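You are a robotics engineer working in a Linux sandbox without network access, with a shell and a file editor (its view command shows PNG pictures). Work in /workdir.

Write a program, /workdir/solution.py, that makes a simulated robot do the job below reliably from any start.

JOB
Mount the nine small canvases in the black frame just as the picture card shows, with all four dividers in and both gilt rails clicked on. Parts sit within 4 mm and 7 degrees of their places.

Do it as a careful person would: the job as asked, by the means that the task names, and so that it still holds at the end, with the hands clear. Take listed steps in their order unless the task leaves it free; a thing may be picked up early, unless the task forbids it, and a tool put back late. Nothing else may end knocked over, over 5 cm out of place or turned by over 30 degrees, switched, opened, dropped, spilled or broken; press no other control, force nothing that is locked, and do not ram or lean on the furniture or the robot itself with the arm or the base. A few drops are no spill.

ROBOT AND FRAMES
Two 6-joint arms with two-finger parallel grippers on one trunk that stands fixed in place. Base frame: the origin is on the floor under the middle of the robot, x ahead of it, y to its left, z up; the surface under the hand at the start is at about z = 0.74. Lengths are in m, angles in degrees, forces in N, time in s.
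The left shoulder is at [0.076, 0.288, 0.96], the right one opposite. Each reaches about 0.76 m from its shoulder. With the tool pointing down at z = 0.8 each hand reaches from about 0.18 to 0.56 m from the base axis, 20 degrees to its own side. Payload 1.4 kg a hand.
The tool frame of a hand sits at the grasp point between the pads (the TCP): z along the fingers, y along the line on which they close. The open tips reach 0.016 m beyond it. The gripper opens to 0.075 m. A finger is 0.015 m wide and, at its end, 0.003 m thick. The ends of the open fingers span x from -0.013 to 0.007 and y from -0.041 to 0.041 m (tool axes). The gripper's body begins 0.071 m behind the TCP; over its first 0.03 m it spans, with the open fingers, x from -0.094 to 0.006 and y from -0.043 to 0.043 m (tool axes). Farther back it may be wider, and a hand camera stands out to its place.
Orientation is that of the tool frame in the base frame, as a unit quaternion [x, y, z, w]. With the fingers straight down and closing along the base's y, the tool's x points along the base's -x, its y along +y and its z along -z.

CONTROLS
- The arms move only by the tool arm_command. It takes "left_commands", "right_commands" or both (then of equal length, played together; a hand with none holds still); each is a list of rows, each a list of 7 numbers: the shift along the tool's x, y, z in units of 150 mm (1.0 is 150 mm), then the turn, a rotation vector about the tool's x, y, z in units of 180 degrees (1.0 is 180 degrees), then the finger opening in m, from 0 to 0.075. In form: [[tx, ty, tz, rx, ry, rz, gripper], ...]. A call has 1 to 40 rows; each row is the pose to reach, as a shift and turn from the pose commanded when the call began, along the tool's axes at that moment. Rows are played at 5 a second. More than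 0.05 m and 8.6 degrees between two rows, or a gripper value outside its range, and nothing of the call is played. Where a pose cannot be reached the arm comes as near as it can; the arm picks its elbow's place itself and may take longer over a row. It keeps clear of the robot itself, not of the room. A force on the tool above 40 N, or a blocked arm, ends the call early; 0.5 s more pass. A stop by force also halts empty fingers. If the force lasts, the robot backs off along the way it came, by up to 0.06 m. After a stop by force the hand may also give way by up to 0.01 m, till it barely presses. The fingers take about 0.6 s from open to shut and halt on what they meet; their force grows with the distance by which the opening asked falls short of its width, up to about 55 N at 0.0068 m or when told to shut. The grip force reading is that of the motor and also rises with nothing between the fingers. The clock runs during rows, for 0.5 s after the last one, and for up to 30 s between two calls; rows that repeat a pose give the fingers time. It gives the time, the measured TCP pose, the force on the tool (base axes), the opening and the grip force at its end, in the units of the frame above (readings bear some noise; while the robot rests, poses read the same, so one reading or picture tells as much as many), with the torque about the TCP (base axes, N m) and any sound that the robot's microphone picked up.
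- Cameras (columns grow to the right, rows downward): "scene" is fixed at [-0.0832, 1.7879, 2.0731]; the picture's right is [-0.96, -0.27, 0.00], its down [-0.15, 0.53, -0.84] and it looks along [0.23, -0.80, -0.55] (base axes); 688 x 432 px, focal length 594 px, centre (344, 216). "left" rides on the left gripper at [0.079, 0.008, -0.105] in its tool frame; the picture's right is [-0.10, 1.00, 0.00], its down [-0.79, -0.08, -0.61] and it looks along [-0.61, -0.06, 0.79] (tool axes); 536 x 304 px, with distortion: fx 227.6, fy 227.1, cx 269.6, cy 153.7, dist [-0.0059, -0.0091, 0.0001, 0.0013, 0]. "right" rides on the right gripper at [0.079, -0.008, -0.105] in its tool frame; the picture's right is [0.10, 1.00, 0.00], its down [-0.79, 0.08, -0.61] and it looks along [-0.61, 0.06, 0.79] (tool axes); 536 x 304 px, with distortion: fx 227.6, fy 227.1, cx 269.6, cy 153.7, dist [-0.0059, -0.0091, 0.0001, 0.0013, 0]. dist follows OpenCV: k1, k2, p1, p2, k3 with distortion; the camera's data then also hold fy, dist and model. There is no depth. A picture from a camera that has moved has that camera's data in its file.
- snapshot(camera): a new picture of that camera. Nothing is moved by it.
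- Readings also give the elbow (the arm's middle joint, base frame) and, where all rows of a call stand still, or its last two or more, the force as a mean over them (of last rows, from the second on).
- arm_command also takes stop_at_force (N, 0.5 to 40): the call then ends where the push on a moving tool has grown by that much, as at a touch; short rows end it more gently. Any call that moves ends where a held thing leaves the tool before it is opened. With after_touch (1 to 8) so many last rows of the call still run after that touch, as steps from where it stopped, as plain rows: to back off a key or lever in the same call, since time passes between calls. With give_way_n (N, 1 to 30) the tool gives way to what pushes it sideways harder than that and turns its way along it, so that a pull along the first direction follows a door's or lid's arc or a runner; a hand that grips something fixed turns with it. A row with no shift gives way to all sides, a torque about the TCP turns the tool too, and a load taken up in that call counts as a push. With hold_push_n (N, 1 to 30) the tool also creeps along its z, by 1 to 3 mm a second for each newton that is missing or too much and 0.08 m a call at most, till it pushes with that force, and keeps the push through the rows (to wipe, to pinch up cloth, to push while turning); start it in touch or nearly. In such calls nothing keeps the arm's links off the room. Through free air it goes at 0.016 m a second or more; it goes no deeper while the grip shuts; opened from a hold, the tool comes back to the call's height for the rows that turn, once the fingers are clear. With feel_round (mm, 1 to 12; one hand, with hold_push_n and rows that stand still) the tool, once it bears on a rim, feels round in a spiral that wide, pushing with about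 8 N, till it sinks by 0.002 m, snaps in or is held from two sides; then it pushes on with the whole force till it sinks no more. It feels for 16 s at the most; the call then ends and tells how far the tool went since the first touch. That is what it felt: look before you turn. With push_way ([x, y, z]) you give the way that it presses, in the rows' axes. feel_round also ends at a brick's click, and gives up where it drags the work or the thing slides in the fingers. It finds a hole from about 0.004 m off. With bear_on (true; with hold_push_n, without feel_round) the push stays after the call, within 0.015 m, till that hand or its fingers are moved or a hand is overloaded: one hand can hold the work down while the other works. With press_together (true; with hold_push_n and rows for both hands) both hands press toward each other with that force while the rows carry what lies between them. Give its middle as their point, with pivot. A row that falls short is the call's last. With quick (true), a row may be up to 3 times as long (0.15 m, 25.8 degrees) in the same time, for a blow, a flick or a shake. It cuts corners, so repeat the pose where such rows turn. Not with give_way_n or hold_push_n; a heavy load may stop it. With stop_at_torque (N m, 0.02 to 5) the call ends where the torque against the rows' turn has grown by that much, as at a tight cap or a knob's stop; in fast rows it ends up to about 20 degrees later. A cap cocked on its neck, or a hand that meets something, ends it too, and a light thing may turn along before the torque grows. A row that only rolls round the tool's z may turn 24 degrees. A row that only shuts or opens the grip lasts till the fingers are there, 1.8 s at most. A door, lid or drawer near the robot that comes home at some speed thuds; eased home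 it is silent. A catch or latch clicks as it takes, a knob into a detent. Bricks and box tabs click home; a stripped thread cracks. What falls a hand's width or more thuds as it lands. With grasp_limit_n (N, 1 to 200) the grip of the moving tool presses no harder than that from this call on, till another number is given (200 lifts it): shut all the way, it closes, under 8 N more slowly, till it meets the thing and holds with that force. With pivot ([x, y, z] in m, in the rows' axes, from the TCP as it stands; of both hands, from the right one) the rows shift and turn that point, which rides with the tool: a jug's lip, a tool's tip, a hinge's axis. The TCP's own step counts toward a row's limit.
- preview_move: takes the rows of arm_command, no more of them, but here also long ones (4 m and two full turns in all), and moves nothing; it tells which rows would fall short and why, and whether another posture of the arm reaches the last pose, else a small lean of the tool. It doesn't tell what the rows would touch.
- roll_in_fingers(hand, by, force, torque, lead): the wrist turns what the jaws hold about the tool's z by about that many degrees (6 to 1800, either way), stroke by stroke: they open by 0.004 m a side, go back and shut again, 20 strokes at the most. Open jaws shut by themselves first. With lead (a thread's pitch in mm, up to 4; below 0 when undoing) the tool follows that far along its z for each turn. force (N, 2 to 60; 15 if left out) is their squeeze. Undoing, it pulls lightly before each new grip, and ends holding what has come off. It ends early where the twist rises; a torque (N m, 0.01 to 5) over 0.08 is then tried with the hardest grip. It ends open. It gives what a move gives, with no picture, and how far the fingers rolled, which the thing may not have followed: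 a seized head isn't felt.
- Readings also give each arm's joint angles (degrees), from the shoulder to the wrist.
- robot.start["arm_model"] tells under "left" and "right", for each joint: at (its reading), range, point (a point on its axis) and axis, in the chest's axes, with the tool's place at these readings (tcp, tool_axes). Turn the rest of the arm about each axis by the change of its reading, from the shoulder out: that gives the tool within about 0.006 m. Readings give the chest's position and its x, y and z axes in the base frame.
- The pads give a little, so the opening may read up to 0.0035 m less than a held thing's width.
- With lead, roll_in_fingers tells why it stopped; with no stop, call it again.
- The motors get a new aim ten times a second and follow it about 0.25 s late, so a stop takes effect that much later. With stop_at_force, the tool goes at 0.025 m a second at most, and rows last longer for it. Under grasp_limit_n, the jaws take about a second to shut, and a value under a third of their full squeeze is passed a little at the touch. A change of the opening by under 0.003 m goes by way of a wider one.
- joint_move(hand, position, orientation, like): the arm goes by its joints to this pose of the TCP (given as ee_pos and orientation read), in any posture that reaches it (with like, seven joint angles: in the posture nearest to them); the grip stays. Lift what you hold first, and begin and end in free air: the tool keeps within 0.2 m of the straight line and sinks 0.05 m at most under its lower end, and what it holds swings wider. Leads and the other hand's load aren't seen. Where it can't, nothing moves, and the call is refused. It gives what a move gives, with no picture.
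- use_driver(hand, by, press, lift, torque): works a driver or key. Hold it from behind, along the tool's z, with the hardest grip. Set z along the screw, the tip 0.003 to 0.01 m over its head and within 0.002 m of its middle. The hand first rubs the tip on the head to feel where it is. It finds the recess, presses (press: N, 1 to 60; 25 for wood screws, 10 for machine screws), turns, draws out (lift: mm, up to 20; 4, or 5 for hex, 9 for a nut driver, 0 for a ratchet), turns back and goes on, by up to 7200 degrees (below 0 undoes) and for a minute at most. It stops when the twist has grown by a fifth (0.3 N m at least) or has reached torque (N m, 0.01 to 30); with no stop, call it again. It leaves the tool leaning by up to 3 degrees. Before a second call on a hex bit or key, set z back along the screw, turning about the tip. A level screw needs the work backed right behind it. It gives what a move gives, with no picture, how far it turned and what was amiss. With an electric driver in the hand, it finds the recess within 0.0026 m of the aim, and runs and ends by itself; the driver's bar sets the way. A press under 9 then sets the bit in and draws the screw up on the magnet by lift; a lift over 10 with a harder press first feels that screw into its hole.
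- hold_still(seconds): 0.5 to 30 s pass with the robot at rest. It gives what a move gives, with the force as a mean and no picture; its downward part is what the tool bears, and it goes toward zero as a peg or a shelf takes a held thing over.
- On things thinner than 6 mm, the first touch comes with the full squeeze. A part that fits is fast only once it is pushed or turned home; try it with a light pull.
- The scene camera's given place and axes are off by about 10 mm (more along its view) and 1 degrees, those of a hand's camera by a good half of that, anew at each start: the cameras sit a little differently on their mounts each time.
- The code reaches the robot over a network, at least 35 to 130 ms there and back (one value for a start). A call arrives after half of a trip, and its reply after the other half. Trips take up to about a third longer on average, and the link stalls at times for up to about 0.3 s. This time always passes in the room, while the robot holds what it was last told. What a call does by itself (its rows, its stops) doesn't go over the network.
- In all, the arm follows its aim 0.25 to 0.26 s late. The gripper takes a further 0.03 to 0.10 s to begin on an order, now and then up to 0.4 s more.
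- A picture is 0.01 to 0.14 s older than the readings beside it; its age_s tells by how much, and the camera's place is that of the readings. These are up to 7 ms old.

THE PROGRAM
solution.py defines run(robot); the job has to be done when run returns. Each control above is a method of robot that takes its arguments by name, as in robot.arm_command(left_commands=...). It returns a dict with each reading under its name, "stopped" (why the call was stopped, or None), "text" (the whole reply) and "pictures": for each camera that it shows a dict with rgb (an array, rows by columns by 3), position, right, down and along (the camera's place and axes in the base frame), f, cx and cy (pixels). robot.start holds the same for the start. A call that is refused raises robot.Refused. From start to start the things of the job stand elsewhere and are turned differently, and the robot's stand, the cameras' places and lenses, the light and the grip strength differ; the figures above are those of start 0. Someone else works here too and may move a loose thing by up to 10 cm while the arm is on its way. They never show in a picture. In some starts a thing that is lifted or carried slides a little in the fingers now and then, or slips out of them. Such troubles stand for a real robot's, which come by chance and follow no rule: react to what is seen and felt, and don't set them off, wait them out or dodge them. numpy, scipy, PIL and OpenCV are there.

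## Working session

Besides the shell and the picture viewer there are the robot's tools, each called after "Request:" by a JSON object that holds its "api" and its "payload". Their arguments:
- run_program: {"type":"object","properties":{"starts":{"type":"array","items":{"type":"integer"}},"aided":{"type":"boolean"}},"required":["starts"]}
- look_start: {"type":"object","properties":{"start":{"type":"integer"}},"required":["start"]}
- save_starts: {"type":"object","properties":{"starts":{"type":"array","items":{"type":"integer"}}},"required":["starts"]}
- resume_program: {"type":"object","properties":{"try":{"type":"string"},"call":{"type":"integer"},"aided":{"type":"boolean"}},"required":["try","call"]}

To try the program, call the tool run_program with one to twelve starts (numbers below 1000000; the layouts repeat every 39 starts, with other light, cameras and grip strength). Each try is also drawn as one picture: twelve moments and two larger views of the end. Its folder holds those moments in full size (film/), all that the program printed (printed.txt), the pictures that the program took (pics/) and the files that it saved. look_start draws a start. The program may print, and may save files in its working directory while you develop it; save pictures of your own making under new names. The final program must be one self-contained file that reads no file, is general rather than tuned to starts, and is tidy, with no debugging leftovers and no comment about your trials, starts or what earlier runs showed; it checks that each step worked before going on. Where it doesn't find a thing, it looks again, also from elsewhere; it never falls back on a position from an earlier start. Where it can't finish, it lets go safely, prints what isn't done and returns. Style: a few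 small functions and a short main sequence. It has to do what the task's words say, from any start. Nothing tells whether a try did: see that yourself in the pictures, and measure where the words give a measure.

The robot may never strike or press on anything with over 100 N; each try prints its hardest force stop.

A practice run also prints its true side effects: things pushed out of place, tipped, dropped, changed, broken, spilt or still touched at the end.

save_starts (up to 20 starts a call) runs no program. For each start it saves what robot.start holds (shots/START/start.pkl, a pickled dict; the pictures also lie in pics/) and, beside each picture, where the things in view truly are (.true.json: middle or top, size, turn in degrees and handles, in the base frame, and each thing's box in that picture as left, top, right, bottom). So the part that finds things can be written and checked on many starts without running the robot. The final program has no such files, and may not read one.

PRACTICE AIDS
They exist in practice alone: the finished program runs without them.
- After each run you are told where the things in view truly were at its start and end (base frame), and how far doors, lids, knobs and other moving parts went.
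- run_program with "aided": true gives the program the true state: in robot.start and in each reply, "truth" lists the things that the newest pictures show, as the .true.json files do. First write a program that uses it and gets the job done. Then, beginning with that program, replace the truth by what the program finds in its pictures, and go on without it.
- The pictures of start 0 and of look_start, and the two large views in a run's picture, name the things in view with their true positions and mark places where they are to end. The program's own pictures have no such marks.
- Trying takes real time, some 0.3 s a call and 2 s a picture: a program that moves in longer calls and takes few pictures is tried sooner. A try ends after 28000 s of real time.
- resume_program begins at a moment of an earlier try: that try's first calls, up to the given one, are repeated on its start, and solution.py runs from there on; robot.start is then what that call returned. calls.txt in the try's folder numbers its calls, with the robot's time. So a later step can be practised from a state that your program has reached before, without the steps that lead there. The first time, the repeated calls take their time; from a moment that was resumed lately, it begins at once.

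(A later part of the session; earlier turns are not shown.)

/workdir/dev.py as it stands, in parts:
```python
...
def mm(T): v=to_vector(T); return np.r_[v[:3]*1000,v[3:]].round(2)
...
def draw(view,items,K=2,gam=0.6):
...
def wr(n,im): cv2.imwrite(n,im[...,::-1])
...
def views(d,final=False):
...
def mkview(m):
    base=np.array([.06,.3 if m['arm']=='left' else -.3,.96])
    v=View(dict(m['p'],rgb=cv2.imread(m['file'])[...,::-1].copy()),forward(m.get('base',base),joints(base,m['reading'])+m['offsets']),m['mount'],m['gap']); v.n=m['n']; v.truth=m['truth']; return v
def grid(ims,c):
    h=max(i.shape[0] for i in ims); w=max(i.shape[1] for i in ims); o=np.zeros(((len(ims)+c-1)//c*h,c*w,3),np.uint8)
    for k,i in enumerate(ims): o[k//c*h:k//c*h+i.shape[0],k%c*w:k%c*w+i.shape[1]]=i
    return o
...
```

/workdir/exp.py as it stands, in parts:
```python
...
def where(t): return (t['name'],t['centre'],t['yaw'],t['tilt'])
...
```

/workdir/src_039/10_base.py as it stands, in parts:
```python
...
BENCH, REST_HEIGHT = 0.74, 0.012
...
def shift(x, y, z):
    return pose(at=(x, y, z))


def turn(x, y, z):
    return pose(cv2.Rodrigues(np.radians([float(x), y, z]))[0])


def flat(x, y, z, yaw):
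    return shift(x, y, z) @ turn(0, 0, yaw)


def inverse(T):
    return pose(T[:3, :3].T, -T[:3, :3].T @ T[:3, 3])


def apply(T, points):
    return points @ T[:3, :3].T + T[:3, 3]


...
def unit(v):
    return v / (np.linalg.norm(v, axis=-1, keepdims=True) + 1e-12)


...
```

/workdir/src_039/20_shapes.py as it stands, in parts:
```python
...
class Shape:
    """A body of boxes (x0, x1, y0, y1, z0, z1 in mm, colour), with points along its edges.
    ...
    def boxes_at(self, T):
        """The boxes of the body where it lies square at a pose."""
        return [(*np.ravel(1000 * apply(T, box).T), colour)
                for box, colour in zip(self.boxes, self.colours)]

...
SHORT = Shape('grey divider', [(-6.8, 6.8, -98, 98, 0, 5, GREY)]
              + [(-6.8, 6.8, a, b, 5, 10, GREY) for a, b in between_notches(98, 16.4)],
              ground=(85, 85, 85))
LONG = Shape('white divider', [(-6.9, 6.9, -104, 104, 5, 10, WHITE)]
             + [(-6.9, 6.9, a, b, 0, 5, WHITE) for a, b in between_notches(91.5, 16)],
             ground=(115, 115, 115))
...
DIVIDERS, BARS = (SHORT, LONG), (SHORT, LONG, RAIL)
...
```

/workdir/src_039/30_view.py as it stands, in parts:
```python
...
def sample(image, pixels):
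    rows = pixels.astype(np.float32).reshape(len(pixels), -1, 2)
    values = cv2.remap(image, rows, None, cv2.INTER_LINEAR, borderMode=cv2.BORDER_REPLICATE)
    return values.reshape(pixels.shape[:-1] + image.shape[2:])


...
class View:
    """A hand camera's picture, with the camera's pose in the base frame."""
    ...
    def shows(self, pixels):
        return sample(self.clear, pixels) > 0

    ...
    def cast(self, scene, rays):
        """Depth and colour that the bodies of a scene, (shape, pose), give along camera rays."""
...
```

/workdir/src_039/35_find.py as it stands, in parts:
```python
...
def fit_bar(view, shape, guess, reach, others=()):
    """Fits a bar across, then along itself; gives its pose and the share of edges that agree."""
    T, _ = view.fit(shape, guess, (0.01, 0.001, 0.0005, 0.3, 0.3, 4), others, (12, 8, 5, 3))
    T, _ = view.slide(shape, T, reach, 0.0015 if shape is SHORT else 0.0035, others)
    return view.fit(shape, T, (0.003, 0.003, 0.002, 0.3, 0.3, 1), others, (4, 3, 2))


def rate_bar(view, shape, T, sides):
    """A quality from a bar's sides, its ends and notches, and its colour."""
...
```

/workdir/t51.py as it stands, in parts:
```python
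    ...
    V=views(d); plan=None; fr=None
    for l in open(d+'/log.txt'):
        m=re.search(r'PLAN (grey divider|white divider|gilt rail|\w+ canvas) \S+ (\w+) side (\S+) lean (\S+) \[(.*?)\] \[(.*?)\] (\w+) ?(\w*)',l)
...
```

View /workdir/v/a.png

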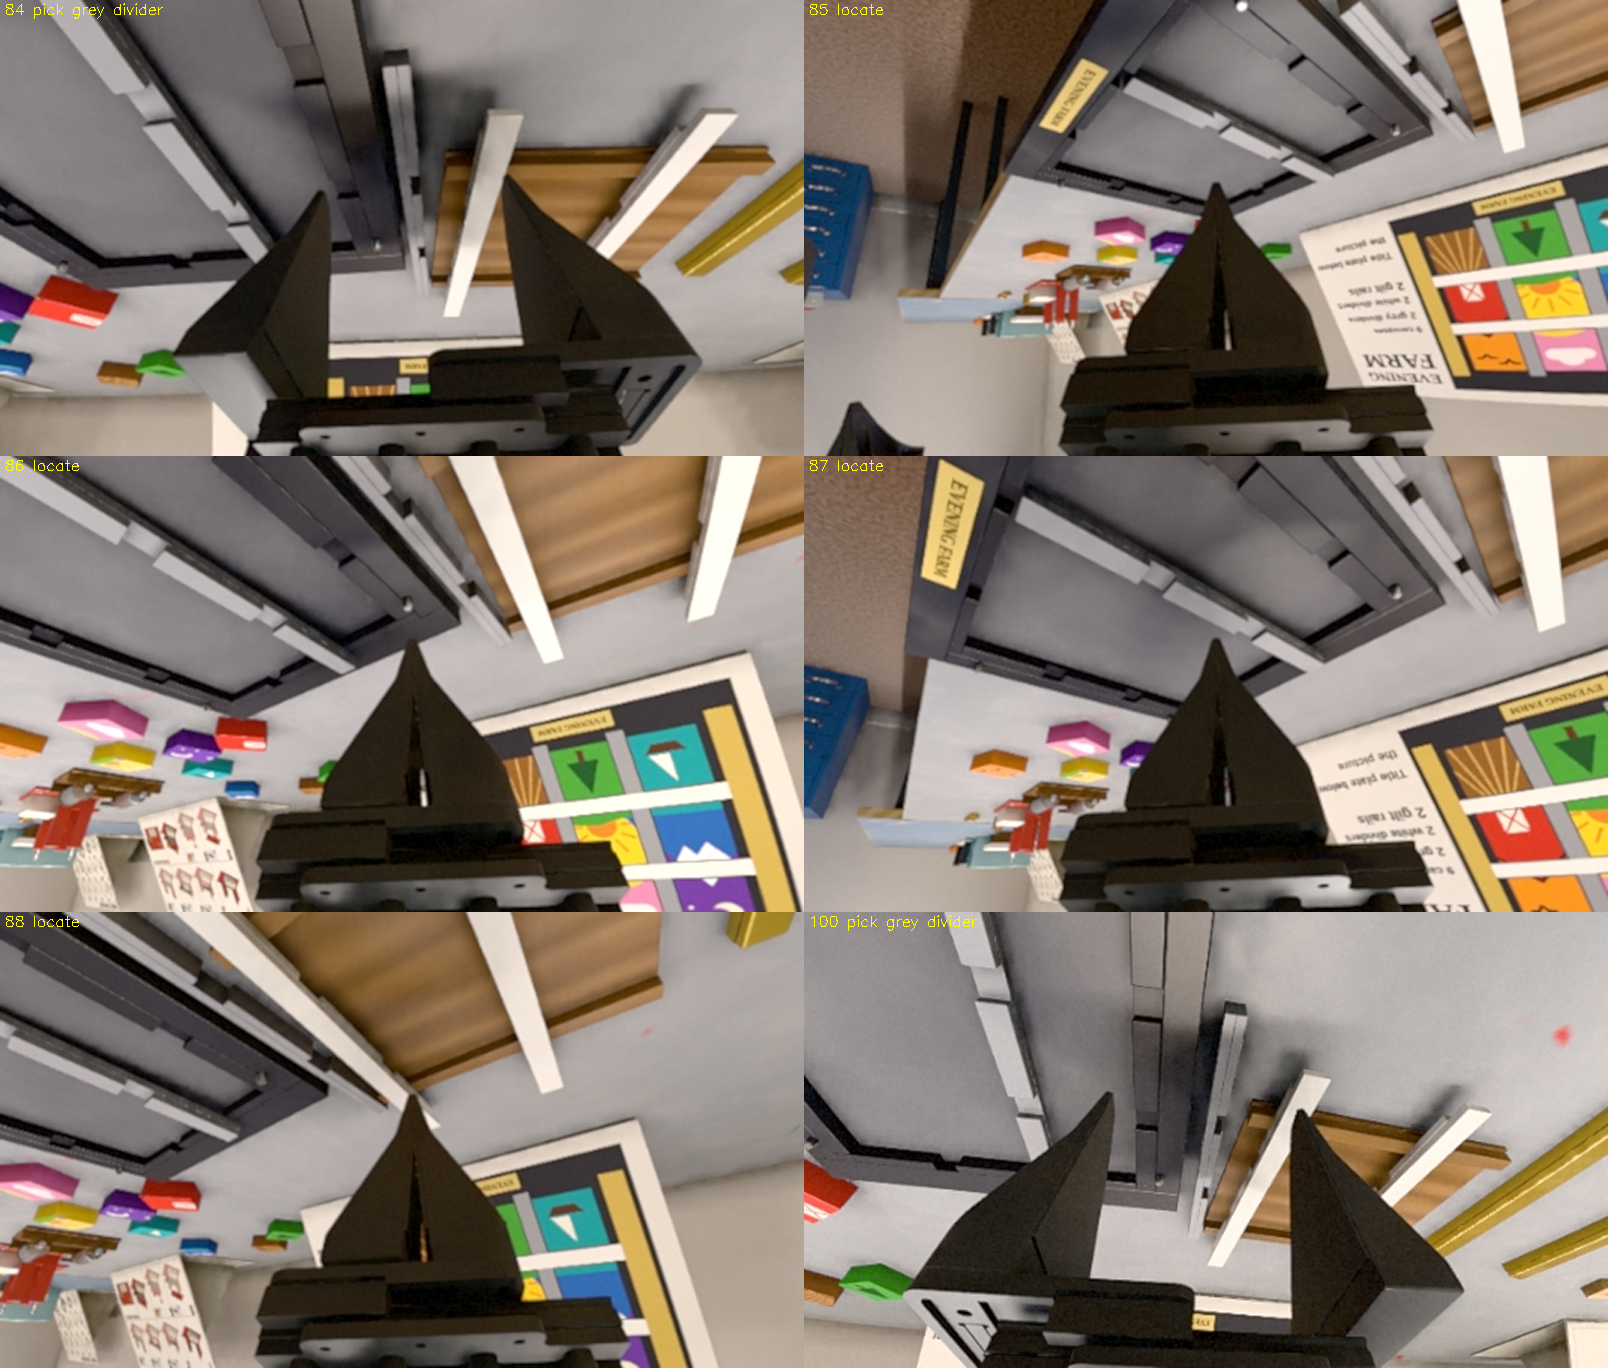

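```bash
cd /workdir && for f in runs/0[23]*/log.txt; do awk -v f=$f '/PLAN/{p=$3" "$4} /TROUBLE.*(left the tool|not in the fingers)/{print f, p, ($0 ~ /not in the/ ? "notin":"left")}' $f; done | sed 's#runs/##; s#/log.txt##' | while read d a b k; do echo "$d $a $b $k :: $(tail -1 runs/$d/printed.txt | cut -c1-70)"; done; ls runs | grep -c "^0[23]"; sed -n 355,490p final.py
```

```text
021_start23 grey divider notin :: 
022_start0 grey divider notin :: 
022_start0 gilt rail notin :: 
022_start0 gilt rail notin :: 
022_start7 gilt rail notin :: 
022_start7 gilt rail notin :: 
026_start4 white divider left :: All parts are mounted.
033_start5 gilt rail notin :: All parts are mounted.
036_start21 white divider left :: All parts are mounted, and both rails are clicked on.
036_start21 gilt rail left :: All parts are mounted, and both rails are clicked on.
036_start27 gilt rail notin :: All parts are mounted, and both rails are clicked on.
036_start28 grey divider notin :: All parts are mounted, and both rails are clicked on.
036_start28 white divider notin :: All parts are mounted, and both rails are clicked on.
037_start35 moon canvas left :: All parts are mounted, and both rails are clicked on.
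039_start107 sun canvas left :: All parts are mounted, and both rails are clicked on.
039_start120 grey divider left :: Not mounted: white divider, grey divider, white divider, moon canvas, 
039_start135 white divider left :: All parts are mounted, and both rails are clicked on.
86

    def flattened(self, image, plane, cells, pitch):
        """The image as it lies on a plane, seen from above, and where that is in view."""
        steps = (np.arange(cells) - (cells - 1) / 2) * pitch
        x, y = np.meshgrid(steps, -steps)
        pixels = self.pixels(apply(plane, np.stack([x, y, 0 * x], -1)))
        return sample(image, pixels), self.shows(pixels)

    def on_bench(self, column, row):
        """The point of the bench that is seen at a pixel."""
        lens, eye = self.picture, self.camera[:3, 3]
        ray = self.camera[:3, :3] @ [(column - lens['cx']) / lens['f'],
                                     (row - lens['cy']) / lens['fy'], 1]
        return eye + ray * (BENCH - eye[2]) / min(ray[2], -1e-3)

    def cast(self, scene, rays):
        """Depth and colour that the bodies of a scene, (shape, pose), give along camera rays."""
        depth, colour = np.full(len(rays), np.inf), np.tile(scene[0][0].ground, (len(rays), 1))
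        for shape, T in scene:
            camera = inverse(T) @ self.camera
            reach, surface = shape.hit(camera[:3, 3], rays @ camera[:3, :3].T)
            nearer = reach < depth
            depth[nearer], colour[nearer] = reach[nearer], surface[nearer]
        return depth, colour

    def edges(self, shape, T, others):
        """The edge points that should show: points, their normals in the picture, the step."""
        scene, local = [(shape, T), *others], inverse(self.camera) @ T
        points = apply(local, shape.points)
        keep = np.flatnonzero(self.shows(self.project(points)))
        keep = keep[self.cast(scene, points[keep])[0] > 0.998]
        points = points[keep]
        along = unit(self.project(points + 1e-4 * shape.tangents[keep] @ local[:3, :3].T)
                     - self.project(points))
        normals = along[:, ::-1] * [1, -1]
        pixel = np.c_[normals, np.zeros(len(keep))] / self.picture['f']
        rays = np.concatenate([points / points[:, 2:] + s * pixel for s in (-2, -0.3, 0.3, 2)])
        a, b, c, d = self.cast(scene, rays)[1].reshape(4, -1, 3)
        step = np.linalg.norm(c - b, axis=1)
        clean = (step > 20) & (np.linalg.norm([a - b, d - c], axis=2).max(0) < 0.35 * step)
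        return shape.points[keep[clean]], normals[clean], (c - b)[clean]

    def fit(self, shape, guess, spread, others=(), searches=(12, 8, 5, 3, 2)):
        """Moves a shape onto its edges in the picture. The spread (m, degrees, own axes) tells
        how far the guess may be off. Gives the pose and the share of edge points that agree;
        those that sunlight burns out count half."""
        T, swell, most_swell = guess, 0.0, 0.05 if shape in BARS else 1e-5
        prior = np.diag(np.r_[spread[:3], np.radians(spread[3:]), most_swell] ** -2.0)
        for search in searches:
            points, normals, contrast = self.edges(shape, T, others)
            if len(points) < 12:
                return T, 0.0
            pixels = self.pixels(apply(T, points))
            offsets, strength = find_edges(self.sharp if search < 8 else self.soft,
                                           pixels, normals, contrast, search)
            found, trust = pixels + offsets[:, None] * normals, np.minimum(strength / 25, 1) ** 2
            for round_ in range(5):
                local = inverse(self.camera) @ T
                seen = apply(local, points * [1 + swell, 1, 1])
                error = np.sum((found - self.project(seen)) * normals, 1)
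                pull = np.c_[normals, -np.sum(normals * seen[:, :2], 1) / seen[:, 2]]
                pull = self.picture['f'] * pull / seen[:, 2:] @ local[:3, :3]
                jacobian = np.c_[pull, np.cross(points, pull), pull[:, 0] * points[:, 0]]
                scale = max(search / (2 + round_), 0.5)
                weighted = jacobian.T * trust / (1 + (error / scale) ** 2) ** 2 / scale ** 2
                back = to_vector(inverse(T) @ guess)
                step = np.linalg.solve(weighted @ jacobian + prior, weighted @ error
                                       + prior @ np.r_[back[:3], np.radians(back[3:]), -swell])
                T, swell = T @ from_vector(np.r_[step[:3], np.degrees(step[3:6])]), swell + step[6]
        agree = np.where(sample(self.burnt, pixels), 0.5, trust * (np.abs(error) < 1))
        return T, float(agree.mean())

    def seek(self, shape, guess, spread, others, nudges, enough):
        """Fits a shape from a guess and, where that is not good enough, from nudged guesses."""
        fits = [self.fit(shape, guess, spread, others)]
        if fits[0][1] < enough:
            fits += [self.fit(shape, guess @ nudge, spread, others) for nudge in nudges]
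        best = max(fits, key=lambda fit: fit[1])
        return best if best[1] > fits[0][1] + 0.15 else fits[0]

    def slide(self, shape, T, reach, play, others=()):
        """Slides a bar along itself to where its ends and notches show best; gives how well."""
        offsets, scores = np.arange(-reach, reach + 1e-6, 0.0007), []
        marks = shape.points[(shape.tangents[:, 0] == 1) & (np.abs(shape.points[:, 0]) < 0.0045)
                             & (shape.points[:, 2] > 0.004)]
        scene, back = [(shape, T), *others], inverse(self.camera)
        for line in marks.reshape(-1, np.sum((marks[:, 1:] == marks[0, 1:]).all(1)), 3):
            middle = apply(back @ T, line.mean(0))
            along = (back @ T)[:3, 1] * 0.0004
            depth, colour = self.cast(scene, np.array([middle, middle - along, middle + along]))
            if depth[0] < 0.997 or np.linalg.norm(colour[2] - colour[1]) < 20:
                continue
            pixels = self.pixels(apply(T, line + offsets[:, None, None] * [0, 1, 0]))
            across = unit(pixels[-1] - pixels[0])
            before, after = (sample(self.sharp, pixels + s * across) for s in (-1, 1))
            step = (after - before) @ unit(colour[2] - colour[1]) / ((after + before).mean(2) + 40)
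            score = np.tanh(np.median(step, 1) / 0.2)
            scores.append(np.where(self.shows(pixels).all(1), score, 0.15))
        scores = np.array(scores or [0 * offsets])
        nearby = cv2.dilate(scores, np.ones((1, 2 * int(play / 0.0007) + 1)))
        total = (0.9 * nearby + 0.1 * scores).mean(0)
        best = np.argmax(total - 0.05 * (offsets / reach) ** 2)
        return T @ shift(0, offsets[best], 0), total[best]


# ---------------------------------------------------------------- finding things

Sighting = collections.namedtuple('Sighting', 'quality shape pose eye')


def peaks(score, apart, least, most):
    """The highest local maxima as (score, row, column)."""
    highest = cv2.dilate(score, np.ones(apart, np.uint8))
    rows, columns = np.nonzero((score >= highest) & (score > least))
    found = []
    for value, row, column in sorted(zip(score[rows, columns], rows, columns), reverse=True):
        if all(abs(row - r) > apart[0] / 2 or abs(column - c) > apart[1] / 2 for _, r, c in found):
            found.append((value, row, column))
            if len(found) == most:
                break
    return found


def on_map(plane, cells, pitch, row, column):
    return plane @ shift((column - (cells - 1) / 2) * pitch, ((cells - 1) / 2 - row) * pitch, 0)


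def sighted(eye, T, z):
    """The level pose at height z on the line of sight to T."""
    return flat(*(eye + (T[:3, 3] - eye) * (z - eye[2]) / (T[2, 3] - eye[2])), yaw_of(T))


def sweep(view, feature, plane, reach, pitch, yaws, rate, apart):
    """Turns a top view through the yaws and gives the poses that are rated best, best first."""
    cells = int(2 * reach / pitch)
    top, shown = view.flattened(feature, plane, cells, pitch)
```

```bash
cd /workdir && sed -n 985,1045p final.py; grep -n "def hook_pose" -A22 final.py
```

```text
        brightness = np.log(cv2.GaussianBlur(image.mean(2), (0, 0), 1.1) + 10)
        grid = np.array(list(itertools.product(np.arange(-0.018, 0.019, 0.0015), repeat=3)))
        tried = pixels(grid[:, None])
        steps = sample(brightness, tried + 2 * normals) - sample(brightness, tried - 2 * normals)
        offset = grid[np.clip(steps, -0.6, 0.6).mean(1).argmax()]
        for search in (4, 2, 2):
            off, strength = find_edges(image, pixels(offset), normals, np.ones_like(points), search)
            found, trust = pixels(offset) + off[:, None] * normals, np.minimum(strength / 40, 1)
            offset = least_squares(lambda o: trust * np.sum((found - pixels(o)) * normals, 1),
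                                   offset, loss='cauchy', f_scale=0.5, x_scale=0.001).x
        self.mount = self.rough_mount = shift(*offset) @ self.mount

    def calibrate(self, sightings, frame):
        """Solves joint offsets, base and camera mount from (reading, frame in the camera) pairs;
        gives the frame's pose and the misfit. The hand's first reading anchors the base."""
        spread = np.array([0.6, 1, 1, 3, 2, 4, 1, 1, 90] + [0.0005] * 3 + [0.4] * 3 + [0.003] * 3)
        angles = [joints(self.read_base, reading) for reading, _ in sightings]
        first, tip = joints(self.read_base, self.first), shift(0, 0, TIP)

        def errors(scaled):
            x = scaled * spread
            self.offsets, moved = x[:6], frame @ flat(x[6], x[7], 0, x[8])
            self.base = self.first[:3, 3] - forward(np.zeros(3), first + x[:6])[:3, 3] + x[15:]
            self.mount = tip @ from_vector(x[9:15]) @ inverse(tip) @ self.rough_mount
            misses = [to_vector(inverse(forward(self.base, q + x[:6])) @ moved
                                @ inverse(self.mount @ seen))
                      for q, (_, seen) in zip(angles, sightings)]
            return np.r_[np.ravel(misses / np.repeat([0.001, 0.25], 3)), scaled]

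        best = least_squares(errors, np.zeros(len(spread)), loss='soft_l1').x
        misfit, x = np.sqrt(np.mean(errors(best)[:-len(spread)] ** 2)), best * spread
        self.goal = self.corrected(self.aim)
        return frame @ flat(x[6], x[7], 0, x[8]), misfit


# ---------------------------------------------------------------- planning grips

LIFT = shift(0, 0, 0.045)
TIP_CORNERS = np.array([(x, y, z) for x, z in ((0.0055, 0.0159), (-0.0073, 0.0124))
                        for y in (-0.002, 0.002)])


def tip_at(point, hand):
    """The hand turned like the given one, with the fingers' lowest corner at a point."""
    corners = TIP_CORNERS @ hand[:3, :3].T
    return pose(hand[:3, :3], np.subtract(point, [*corners[:, :2].mean(0), corners[:, 2].min()]))


def grips(shape):
    """Poses of the hand in a part's frame. Bars are held near one end, so that this end shows."""
    if shape is FRAME:
        choices = [(side, (along, rim, 0.009), lean) for side, rim, along, lean in
                   itertools.product((0, 90, 180, 270), (-0.107, 0.107), (-0.06, 0), (0, 16, 32))]
    elif shape in BARS:
        point = (-{SHORT: 0.058, LONG: 0.056, RAIL: 0.045}[shape], 0, shape.height - 0.008)
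        choices = [(side, point, lean) for side in (90, 270) for lean in range(0, 33, 8)]
    else:
        choices = [(side, (-0.0003 * lean, 0, shape.height - 0.008), lean)
                   for side in (0, 90, 180, 270) for lean in (-26, -13, 0, 10, 20, 30, 40)]
    return [turn(0, 0, side) @ tip_at(point, hand_at(0, 0, 0, 0, lean))
            for side, point, lean in choices]
1643:def hook_pose(bench, arm, part):
1644-    """The shut fingers over a canvas's far edge, or on its top where they get no farther, as
1645-    steeply as the arm's reach allows; and the pull that brings the canvas nearer."""
1646-    out = unit((part.pose[:3, 3] - arm.base) * [1, 1, 0])
1647-    beyond = part.shape.half[0] / np.abs(out @ part.pose[:3, :2]).max() + 0.009
1648-    tip = part.pose[:3, 3] + beyond * out + (0, 0, part.shape.height - 0.003)
1649-    bearing = np.degrees(np.arctan2(out[1], out[0]))
1650-    choices = np.array(list(itertools.product(range(-20, 21, 10), range(30, 70, 3), (95, -95),
1651-                                              (0, 0.003, 0.006, 0.03, 0.036, 0.042, 0.05))))
1652-    hands = np.array([tip_at(tip - short * out,
1653-                             hand_at(0, 0, 0, bearing + yaw, lean) @ turn(0, 0, roll))
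1654-                      for yaw, lean, roll, short in choices])
1655-    obstacles, spare = bench.obstacles(part) + [(flat(0, 0, BENCH, 0), 9, 0.01)], arm.reaches(hands)
1656-    cost = (np.maximum(9 - spare, 0) + 200 * (spare < 3.5) + np.abs(choices) @ (0.1, 0.05, 0, 1500)
1657-            + 100 * (intrusion(hands, hand_points(0)[-12:], obstacles) > 0)
1658-            + 500 * np.maximum(0.01 - arm.rooms(hands)[1], 0))
1659-    return hands[cost.argmin()], shift(*-0.05 * out)
1660-
1661-
1662-def fetch(bench, part):
1663-    """Draws a canvas that is too far to grasp a little nearer."""
1664-    arm = bench.use(min(bench.arms, key=lambda arm: np.linalg.norm(part.pose[:3, 3] - arm.base)))
1665-    arm.opening, planned = 0, part.pose
```

```bash
cd /workdir && sed -n 236,256p runs/039_start120/calls.txt | cut -c1-260; grep -n "CHECKPOINT" runs/039_start120/log.txt; ls runs/039_start120 runs/039_start120/film; cat src/60_job.py | sed -n 1,175p
```

```text
236 531.1 s arm_command
237 533.6 s arm_command
238 534.5 s arm_command
239 535.3 s joint_move
240 536.8 s arm_command
241 538.4 s arm_command
242 539.5 s arm_command
243 542.0 s arm_command
244 542.1 s snapshot
245 544.5 s arm_command
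246 544.6 s snapshot
247 547.6 s arm_command
248 547.7 s snapshot
249 551.7 s arm_command
250 551.8 s snapshot
251 560.1 s arm_command
252 565.7 s arm_command
253 565.8 s snapshot
254 567.7 s arm_command
255 572.3 s arm_command
256 575.5 s arm_command
37:CHECKPOINT 88 grey divider
55:CHECKPOINT 118 grey divider
64:CHECKPOINT 130 grey divider
76:CHECKPOINT 145 grey divider
96:CHECKPOINT 170 grey divider
136:CHECKPOINT 209 grey divider
144:CHECKPOINT 229 grey divider
161:CHECKPOINT 250 grey divider
173:CHECKPOINT 267 grey divider
202:CHECKPOINT 294 grey divider
runs/039_start120:
calls.txt
film
film.png
log.txt
pics
printed.txt
solution.py
state_118.pkl
state_130.pkl
state_145.pkl
state_170.pkl
state_209.pkl
state_229.pkl
state_250.pkl
state_267.pkl
state_294.pkl
state_88.pkl
views.pkl

runs/039_start120/film:
00_0s.png
01_31s.png
02_60s.png
03_101s.png
04_147s.png
05_193s.png
06_247s.png
07_315s.png
08_397s.png
09_560s.png
10_698s.png
11_825s.png


# ---------------------------------------------------------------- taking and setting down

class Hold:
    """A part in a hand. Facing turns its axes so that x points the way that the hand faces."""

    def __init__(self, arm, part, grip):
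        self.arm, self.part, self.shape = arm, part, part.shape
        self.facing = turn(0, 0, 90 * round(yaw_of(grip) / 90))
        self.in_hand = inverse(grip)

    @property
    def pose(self):
        return self.arm.hand @ self.in_hand

    @property
    def gripped(self):
        return abs(self.arm.gap - width(self.shape) + 0.001) < 0.0035

    def hand_for(self, T):
        return T @ inverse(self.in_hand)

    def between(self, A, B):
        """Shift and turn from one pose of the part to another, in the axes that the hand faces."""
        return to_vector(inverse(A @ self.facing) @ B @ self.facing)

    def spread(self, along, across, up, roll, pitch, yaw):
        if abs(self.facing[0, 0]) < 0.5:
            return across, along, up, pitch, roll, yaw
        return along, across, up, roll, pitch, yaw

    def see(self, view, others):
        """Corrects how the part lies in the fingers from a picture."""
        shape = self.shape
        if not self.gripped:
            raise Trouble(f'the {shape.name} is not in the fingers')
        if shape in BARS:
            spread = self.spread(0.002, 0.001, 0.0003, 0.3, 0.3, 1)
            seen, quality = view.fit(shape, self.pose, spread, others, (8, 5, 3, 2, 2))
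            slid, ends = view.slide(shape, seen, 0.012, 0, others)
            if ends > view.slide(shape, seen, 0.0015, 0, others)[1] + 0.15:
                say('    slid %.2f' % ends, mm(inverse(seen) @ slid)[1])  # DEV
                seen, quality = view.fit(shape, slid, spread, others, (4, 3, 2, 2))
        else:
            spread = self.spread(0.002, 0.001, 0.001, 0.5, 1.5, 1)
            nudges = [shift(*x * self.facing[:3, 0]) for x in (-0.016, -0.008, 0.008, 0.016)]
            seen, quality = view.seek(shape, self.pose, spread, others, nudges, 0.4)
        say('    held %.2f' % quality, mm(inverse(self.pose @ self.facing) @ seen @ self.facing), truth_of(view, self.shape, seen @ self.facing), 'n', view.n)  # DEV
        if quality > 0.4:
            self.in_hand = inverse(view.hand) @ seen
        self.arm.load = apply(self.in_hand, outline(shape))

    def level(self):
        """Takes the part to have turned level between the pads, as it does when pressed down."""
        hand = self.arm.hand
        about = levelled(hand, hand[2, 3] - 0.012)
        pitch = to_vector(inverse(about) @ self.pose @ self.facing)[4]
        self.in_hand = inverse(hand) @ about @ turn(0, -pitch, 0) @ inverse(about) @ self.pose


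def release(bench):
    """Opens the fingers a little and lifts them off the part."""
    hold, bench.hold = bench.hold, None
    arm, hold.arm.load = hold.arm, np.zeros((0, 3))
    if hold.part.pose is not None:
        hold.part.pose = hold.pose
    arm.fingers(max(width(hold.shape), arm.gap) + 0.006)
    say('    opened', bench.sounds[-2:]) if hold.shape is RAIL else 0  # DEV
    arm.move(LIFT @ arm.goal)


def see_loose(bench, view, part):
    """Corrects a loose part's pose from close by; one that is not there becomes a missing one."""
    shape, scene, trusted, part.just_found = part.shape, bench.scene(part), part.just_found, False
    if shape in BARS:
        seen, quality = fit_bar(view, shape, part.pose, 0.004 if part.askew else 0.015, scene)
        if not part.askew:
            quality = min(quality, 0.25 + view.slide(shape, seen, 0.003, 0.0015, scene)[1])
    else:
        steps, spread = np.linspace(-0.02, 0.02, 5), (0.01, 0.01, 0.005, 0.5, 0.5, 4)
        nudges = [shift(x, y, 0) for x in steps for y in steps]
        seen, quality = view.seek(shape, part.pose, spread, scene, nudges, 0.7)
        motifs = motif_turns(view, shape, seen) + [0.25, 0, 0, 0]
        seen, quality = seen @ turn(0, 0, 90 * motifs.argmax()), min(quality, 0.15 + motifs.max())
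    say('    loose %.2f' % quality, mm(inverse(part.pose) @ seen), 'ends %.2f' % view.slide(part.shape, seen, 0.003, 0.0015, bench.scene(part))[1] if part.shape in BARS else motifs, truth_of(view, part.shape, seen), 'n', view.n)  # DEV
    clear = shape in DIVIDERS and quality > 0.5 and not part.askew
    kind = divider_kind(view, seen) if clear else shape
    others = [other for other in bench.loose(part) if other.shape is kind and kind is not shape]
    if others:
        say('  WRONG KIND')  # DEV
        bench.forget(part, part.pose)
        others[0].pose, others[0].askew = seen, False
    elif quality > 0.45:
        part.pose = seen
    elif not trusted:
        bench.forget(part, part.pose)
    return part.pose is not None


def close_in(bench, hold, grip):
    """Lowers the open fingers round a part by sight."""
    arm, part, spread = hold.arm, hold.part, (0.003, 0.003, 0.002, 0.3, 0.3, 2)
    for _ in range(2):
        arm.settle(levelled(part.pose, part.pose[2, 3]) @ grip, 0.0015)
        view = arm.look()
        seen, quality = view.fit(part.shape, part.pose, spread, bench.scene(part), (6, 4, 2, 2))
        part.pose = seen if quality > 0.4 else part.pose
        miss = hold.between(hold.pose, part.pose)
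        say('    at %.2f' % quality, mm(from_vector(miss)), truth_of(view, part.shape, part.pose), 'n', view.n)  # DEV
        if np.abs(miss[:3]).max() < 0.003:
            return
    if miss[2] < -0.005:
        raise Trouble(f'the fingers do not get round the {part.shape.name}')


def opening_for(bench, part, hand):
    """The widest opening at which the fingers get round a part without meeting its neighbours."""
    openings = width(part.shape) + np.array([0.018, 0.012, 0.007])
    depths = [intrusion(hand, hand_points(opening), bench.obstacles(part)) for opening in openings]
    return openings[np.argmin(np.maximum(depths, -0.003))]


def pick(bench, arm, part, grip):
    """Takes a part and lifts it; tells whether it lay where it was thought."""
    TAG[0] = 'pick ' + part.shape.name  # DEV
    deeper = min(0.004 + 0.004 * part.misses, 0.014) if part.askew else 0.0015 * (part.misses > 0)
    planned, grip = part.pose, shift(0, 0, -deeper) @ grip
    opening = opening_for(bench, part, planned @ grip)
    bench.use(arm).opening = OPEN if part.shape in DIVIDERS else opening
    arm.travel(LIFT @ planned @ grip)
    if (not see_loose(bench, arm.look(), part) or distance(part.pose, planned) > 0.015
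            or np.abs(part.pose - planned)[:2, :2].max() > 0.15):
        return False
    if part.shape in DIVIDERS:
        arm.fingers(opening)
    hold = Hold(arm, part, grip)
    if part.askew:
        hand = levelled(part.pose, part.pose[2, 3]) @ grip
        arm.settle(shift(0, 0, 0.016 + deeper) @ hand, 0.0015)
        arm.move(hand, 0.004)
    else:
        close_in(bench, hold, grip)
    kept = from_vector(hold.between(hold.pose, part.pose) * [1, 0, 1, 0, 1, 0])
    hold.in_hand, bench.hold = inverse(grip) @ hold.facing @ kept @ inverse(hold.facing), hold
    arm.fingers(0)
    say('    gap %.1f' % (arm.gap * 1000))  # DEV
    if not hold.gripped:
        part.misses += 1
        raise Trouble(f'the fingers missed the {part.shape.name}')
    arm.move(LIFT @ arm.goal)
    hold.see(arm.look(), bench.scene(part))
    return True


def line_up(bench, place, tolerance):
    """Brings the held part to a pose in the frame by sight; tells whether the frame was there."""
    hold, arm = bench.hold, bench.hold.arm
    for _ in range(4):
        view = arm.look()
        if not bench.see_frame(view, [(hold.shape, hold.pose)]):
            return False
        hold.see(view, [(bench.body, bench.frame)])
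        miss = to_vector(inverse(bench.frame @ place) @ hold.pose)
        say('   line up', _, mm(from_vector(miss)))  # DEV
        at_ends = abs(np.radians(miss[5])) * hold.shape.half[1]
        if max(np.hypot(*miss[:2]), at_ends) < tolerance and abs(miss[2]) < 0.002:
            break
        arm.settle(hold.hand_for(bench.frame @ place), 0.6 * tolerance)
    return True


def best_spot(bench):
    """The free spot on the bench that the held part is most easily set down on."""
    hold = bench.hold
```

```bash
cd /workdir && cat > t52.py <<'E'
exec(open('dev.py').read())
say=lambda *a:0
def on_side(shape):
    T = shift(-shape.height / 2, 0, shape.half[0]) @ turn(0, 90, 0)
    return Shape(shape.name, [np.round(b[:6],3).tolist()+[b[6]] for b in shape.boxes_at(T)], ground=shape.ground)
S2=on_side(SHORT); L2=on_side(LONG); BARS=(*BARS,S2,L2)
def slide(self, shape, T, reach, play, others=()):
        offsets, scores = np.arange(-reach, reach + 1e-6, 0.0007), []
        marks = shape.points[(shape.tangents[:, 0] == 1) & (np.abs(shape.points[:, 0]) < 0.0045)
                             & (shape.points[:, 2] > 0.004)].round(5)
        scene, back = [(shape, T), *others], inverse(self.camera)
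        for place in np.unique(marks[:, 1:], axis=0):
            line = marks[(marks[:, 1:] == place).all(1)]
            middle = apply(back @ T, line.mean(0))
            along = (back @ T)[:3, 1] * 0.0004
            depth, colour = self.cast(scene, np.array([middle, middle - along, middle + along]))
            if depth[0] < 0.997 or np.linalg.norm(colour[2] - colour[1]) < 20:
                continue
            pixels = self.pixels(apply(T, line + offsets[:, None, None] * [0, 1, 0]))
            across = unit(pixels[-1] - pixels[0])
            before, after = (sample(self.sharp, pixels + s * across) for s in (-1, 1))
            step = (after - before) @ unit(colour[2] - colour[1]) / ((after + before).mean(2) + 40)
            score = np.tanh(np.median(step, 1) / 0.2)
            scores.append(np.where(self.shows(pixels).all(1), score, 0.15))
        scores = np.array(scores or [0 * offsets])
        nearby = cv2.dilate(scores, np.ones((1, 2 * int(play / 0.0007) + 1)))
        total = (0.9 * nearby + 0.1 * scores).mean(0)
        best = np.argmax(total - 0.05 * (offsets / reach) ** 2)
        return T @ shift(0, offsets[best], 0), total[best]
View.slide=slide
if __name__=='__main__':
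  V=views('runs/039_start120'); ims=[]
  for k in range(43,112):
    if k>=len(V): break
    v=mkview(V[k]); G=flat(.481,-.003,BENCH,90)
    if v.shows(v.pixels(apply(G,SHORT.points))).mean()<.5: continue
    o=[]
    for s,y in ((SHORT,0),(S2,0),(S2,180),(L2,0),(L2,180)):
        T,q=fit_bar(v,s,G@turn(0,0,y),0.03); e=v.slide(s,T,.003,.0015)[1]
        o.append('%.2f/%.2f/%.2f %s'%(q,e,rate_bar(v,s,T,q),mm(T)[:3].round().astype(int)))
        if k in(51,56,60,84,86,100) and s is S2 and y==0: ims.append(draw(v,[(s,T)]))
    print(k,V[k]['tag'][:6],' | '.join(o))
  wr('v/a.png',grid(ims,2))
E
python3 t52.py
```

```text
43 locate 0.74/0.46/0.65 [488  -3 739] | 0.95/0.77/0.95 [483  -6 741] | 0.80/0.14/0.00 [483  -6 741] | 0.75/0.18/0.00 [489  -5 740] | 0.87/0.51/0.79 [483  -6 742]
44 locate 0.60/0.28/0.00 [486  -4 739] | 0.97/0.64/0.92 [484  -5 741] | 0.79/0.09/0.00 [483  -5 740] | 0.79/0.10/0.00 [483  -5 740] | 0.96/0.51/0.84 [484  -5 740]
46 locate 0.55/0.32/0.00 [483  -9 739] | 0.78/0.97/0.68 [483  -5 739] | 0.59/0.12/0.00 [480  -4 741] | 0.58/0.10/0.00 [483  -3 741] | 0.78/0.54/0.62 [482  -5 739]
47 locate 0.62/0.29/0.00 [483  -7 739] | 0.92/0.78/0.76 [482  -6 739] | 0.80/0.11/0.00 [470  -6 740] | 0.73/0.10/0.00 [482  -6 740] | 0.87/0.42/0.61 [482  -6 739]
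50 locate 0.81/0.42/0.65 [485  -5 739] | 0.95/0.98/0.88 [484  -2 741] | 0.80/0.26/0.00 [484  -3 740] | 0.72/0.07/0.00 [485  -2 740] | 0.88/0.52/0.75 [485  -3 740]
51 pick g 0.59/0.37/0.48 [483   8 736] | 0.92/0.82/0.92 [481   7 740] | 0.36/0.13/0.00 [472   3 739] | 0.35/0.11/0.00 [487   5 740] | 0.84/0.58/0.80 [483   7 739]
53 locate 0.21/0.25/0.00 [485   2 741] | 0.94/0.79/0.94 [483   6 740] | 0.82/0.15/0.00 [481   5 741] | 0.75/0.17/0.00 [477   7 739] | 0.89/0.50/0.80 [482   5 741]
54 locate 0.34/0.31/0.00 [483   0 741] | 0.76/0.95/0.74 [481  -2 740] | 0.56/0.13/0.00 [488   0 741] | 0.63/0.12/0.00 [482  -1 740] | 0.77/0.51/0.69 [481  -2 740]
55 locate 0.71/0.38/0.56 [482  -7 742] | 0.93/0.99/0.89 [482  -7 739] | 0.72/0.06/0.00 [477  -6 739] | 0.71/0.08/0.00 [480  -4 741] | 0.82/0.50/0.69 [483  -5 740]
56 pick g 0.62/0.41/0.53 [482  -6 742] | 0.90/0.83/0.90 [481  -6 742] | 0.73/0.19/0.00 [482  -6 739] | 0.68/0.19/0.00 [475  -6 740] | 0.78/0.47/0.68 [482  -6 740]
57 locate 0.74/0.46/0.65 [489  -3 738] | 0.96/0.79/0.96 [483  -6 741] | 0.80/0.12/0.00 [482  -6 742] | 0.73/0.16/0.00 [478  -5 740] | 0.88/0.55/0.82 [484  -6 741]
58 locate 0.55/0.26/0.00 [487  -4 738] | 0.96/0.68/0.80 [484  -4 741] | 0.65/0.06/0.00 [470  -4 740] | 0.66/0.11/0.00 [477  -4 740] | 0.96/0.55/0.74 [484  -4 741]
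59 locate 0.37/0.25/0.00 [475  -6 740] | 0.78/0.40/0.50 [482  -2 740] | 0.63/0.12/0.00 [484  -1 740] | 0.60/0.10/0.00 [480  -1 740] | 0.74/0.31/0.00 [482  -1 740]
60 pick g 0.71/0.47/0.63 [481   5 742] | 0.93/0.83/0.93 [481   5 740] | 0.66/0.15/0.00 [458   5 739] | 0.69/0.15/0.00 [474   5 739] | 0.83/0.44/0.72 [480   5 740]
61 pick g 0.37/0.16/0.00 [504  -3 741] | 0.17/0.14/0.00 [477  -4 740] | 0.27/0.17/0.00 [469   2 740] | 0.30/0.16/0.00 [484   0 739] | 0.17/0.18/0.00 [471  -3 740]
62 pick g 0.40/0.19/0.00 [509  -3 742] | 0.22/0.21/0.00 [481  -4 740] | 0.20/0.29/0.00 [506  -5 740] | 0.29/0.20/0.00 [484   0 740] | 0.23/0.24/0.00 [474  -4 742]
64 locate 0.22/0.24/0.00 [486   3 740] | 0.94/0.79/0.94 [482   7 740] | 0.78/0.09/0.00 [494   7 740] | 0.75/0.17/0.00 [477   8 739] | 0.88/0.47/0.78 [482   6 740]
65 locate 0.35/0.38/0.28 [483  -1 740] | 0.74/0.94/0.73 [480  -2 740] | 0.59/0.16/0.00 [482   1 741] | 0.60/0.14/0.00 [482   1 741] | 0.77/0.51/0.68 [480  -1 740]
66 pick g 0.66/0.38/0.53 [482  -6 740] | 0.89/0.97/0.86 [480  -3 739] | 0.71/0.13/0.00 [481  -2 740] | 0.72/0.10/0.00 [484  -1 741] | 0.89/0.56/0.81 [480  -2 740]
67 pick g 0.28/0.34/0.19 [483  -3 741] | 0.76/0.65/0.67 [480  -2 739] | 0.54/0.13/0.00 [483   1 741] | 0.53/0.11/0.00 [483   2 741] | 0.76/0.50/0.62 [479  -1 740]
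68 pick g 0.64/0.35/0.50 [484  -8 740] | 0.86/0.95/0.83 [481  -2 740] | 0.70/0.10/0.00 [485  -1 741] | 0.66/0.11/0.00 [483  -1 741] | 0.84/0.52/0.74 [481  -2 740]
69 insert 0.78/0.48/0.61 [486  -4 741] | 0.99/0.76/0.87 [482  -6 741] | 0.79/0.14/0.00 [483  -6 740] | 0.73/0.21/0.00 [488  -6 740] | 0.93/0.54/0.76 [482  -7 741]
70 insert 0.79/0.43/0.61 [489  -2 741] | 0.99/0.79/0.89 [481  -6 741] | 0.83/0.27/0.00 [482  -5 741] | 0.78/0.20/0.00 [477  -4 740] | 0.94/0.60/0.81 [485  -5 740]
71 insert 0.79/0.44/0.63 [487  -3 742] | 0.97/0.75/0.87 [482  -6 741] | 0.81/0.21/0.00 [482  -6 741] | 0.74/0.18/0.00 [476  -5 740] | 0.92/0.58/0.78 [485  -5 740]
72 insert 0.82/0.43/0.63 [493  -1 740] | 0.99/0.76/0.88 [482  -5 741] | 0.83/0.11/0.00 [483  -5 741] | 0.78/0.19/0.00 [489  -4 740] | 0.94/0.58/0.78 [486  -4 740]
73 insert 0.79/0.33/0.00 [492  -1 740] | 0.99/0.78/0.86 [481  -6 741] | 0.79/0.28/0.00 [501  -4 740] | 0.72/0.19/0.00 [477  -4 739] | 0.93/0.57/0.76 [483  -5 740]
78 locate 0.78/0.34/0.47 [485  13 740] | 0.90/0.51/0.62 [482   6 741] | 0.79/0.17/0.00 [481   7 740] | 0.64/0.20/0.00 [476   7 740] | 0.80/0.28/0.00 [481   6 741]
79 locate 0.21/0.26/0.00 [485   3 741] | 0.22/0.40/0.19 [483   2 740] | 0.25/0.20/0.00 [489   2 739] | 0.23/0.17/0.00 [490   1 740] | 0.22/0.42/0.19 [482   2 740]
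80 locate 0.49/0.29/0.00 [474  -8 740] | 0.31/0.19/0.00 [490  -8 740] | 0.39/0.20/0.00 [490  -8 740] | 0.39/0.17/0.00 [490  -8 740] | 0.31/0.11/0.00 [490  -8 740]
81 locate 0.72/0.26/0.00 [479   5 739] | 0.90/0.42/0.61 [483   7 740] | 0.34/0.19/0.00 [477   1 739] | 0.34/0.13/0.00 [466   0 739] | 0.86/0.33/0.55 [481   7 740]
83 locate 0.80/0.44/0.64 [485  -4 739] | 0.94/0.99/0.86 [484  -2 741] | 0.78/0.32/0.00 [484  -2 741] | 0.73/0.09/0.00 [485  -2 739] | 0.90/0.53/0.76 [483  -2 740]
84 pick g 0.67/0.43/0.57 [485  -6 737] | 0.85/0.99/0.85 [482  -6 740] | 0.69/0.19/0.00 [481  -6 740] | 0.62/0.13/0.00 [471  -6 741] | 0.75/0.53/0.69 [482  -6 741]
85 locate 0.63/0.56/0.59 [488  -8 738] | 0.89/0.99/0.89 [483  -6 740] | 0.77/0.14/0.00 [483  -6 739] | 0.72/0.08/0.00 [481  -6 740] | 0.80/0.57/0.75 [483  -6 741]
86 locate 0.58/0.28/0.00 [486  -6 739] | 0.89/0.98/0.81 [485  -4 741] | 0.71/0.10/0.00 [483  -4 740] | 0.66/0.09/0.00 [490  -4 741] | 0.85/0.53/0.70 [483  -4 740]
87 locate 0.27/0.21/0.00 [488  -8 738] | 0.90/0.68/0.81 [485  -7 739] | 0.69/0.05/0.00 [484  -7 740] | 0.68/0.06/0.00 [469  -7 740] | 0.85/0.54/0.71 [485  -7 739]
88 locate 0.61/0.28/0.00 [474  -8 739] | 0.87/0.97/0.82 [485  -4 740] | 0.70/0.10/0.00 [482  -3 741] | 0.71/0.10/0.00 [482  -3 741] | 0.87/0.55/0.77 [483  -4 739]
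94 insert 0.21/0.22/0.00 [472   7 740] | 0.98/0.53/0.70 [480   6 740] | 0.80/0.14/0.00 [487   6 740] | 0.77/0.22/0.00 [485   6 740] | 0.89/0.36/0.57 [481   7 739]
98 check  0.79/0.11/0.00 [459  -2 740] | 0.58/0.08/0.00 [495  -5 739] | 0.20/0.09/0.00 [490  -2 741] | 0.19/0.09/0.00 [488  -2 741] | 0.59/0.08/0.00 [487  -5 739]
99 check  0.77/0.36/0.48 [485  12 740] | 0.92/0.53/0.63 [481   6 741] | 0.79/0.14/0.00 [481   7 740] | 0.67/0.15/0.00 [479   6 740] | 0.82/0.25/0.00 [482   6 741]
100 pick g 0.33/0.14/0.00 [500  -1 740] | 0.24/0.28/0.00 [480  -2 740] | 0.31/0.17/0.00 [458   4 739] | 0.28/0.13/0.00 [482   5 739] | 0.22/0.05/0.00 [479  -2 741]
102 locate 0.21/0.18/0.00 [487   1 740] | 0.94/0.79/0.94 [482   7 740] | 0.81/0.22/0.00 [481   7 740] | 0.73/0.16/0.00 [476   7 740] | 0.87/0.48/0.78 [482   6 741]
103 locate 0.41/0.29/0.00 [476 -11 740] | 0.16/0.20/0.00 [483  -3 740] | 0.30/0.18/0.00 [482   4 740] | 0.18/0.17/0.00 [480   2 739] | 0.10/0.11/0.00 [496  -7 740]
106 locate 0.79/0.41/0.62 [485  -4 739] | 0.94/0.98/0.84 [484  -2 741] | 0.78/0.28/0.00 [484  -2 740] | 0.70/0.21/0.00 [481  -2 740] | 0.89/0.51/0.74 [482  -2 740]
107 locate 0.65/0.32/0.00 [474  -2 740] | 0.90/0.98/0.87 [482   2 740] | 0.74/0.11/0.00 [484   2 740] | 0.72/0.09/0.00 [473   2 740] | 0.88/0.57/0.80 [482   2 740]
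109 locate 0.63/0.26/0.00 [473   8 741] | 0.79/0.64/0.78 [466  11 740] | 0.73/0.38/0.61 [471  12 740] | 0.68/0.20/0.00 [470  12 740] | 0.82/0.56/0.77 [465  11 740]
110 locate 0.86/0.24/0.00 [478  -2 740] | 0.96/0.56/0.72 [475   2 741] | 0.87/0.33/0.00 [475   2 741] | 0.81/0.24/0.00 [476   2 741] | 0.89/0.48/0.64 [472   2 741]
```

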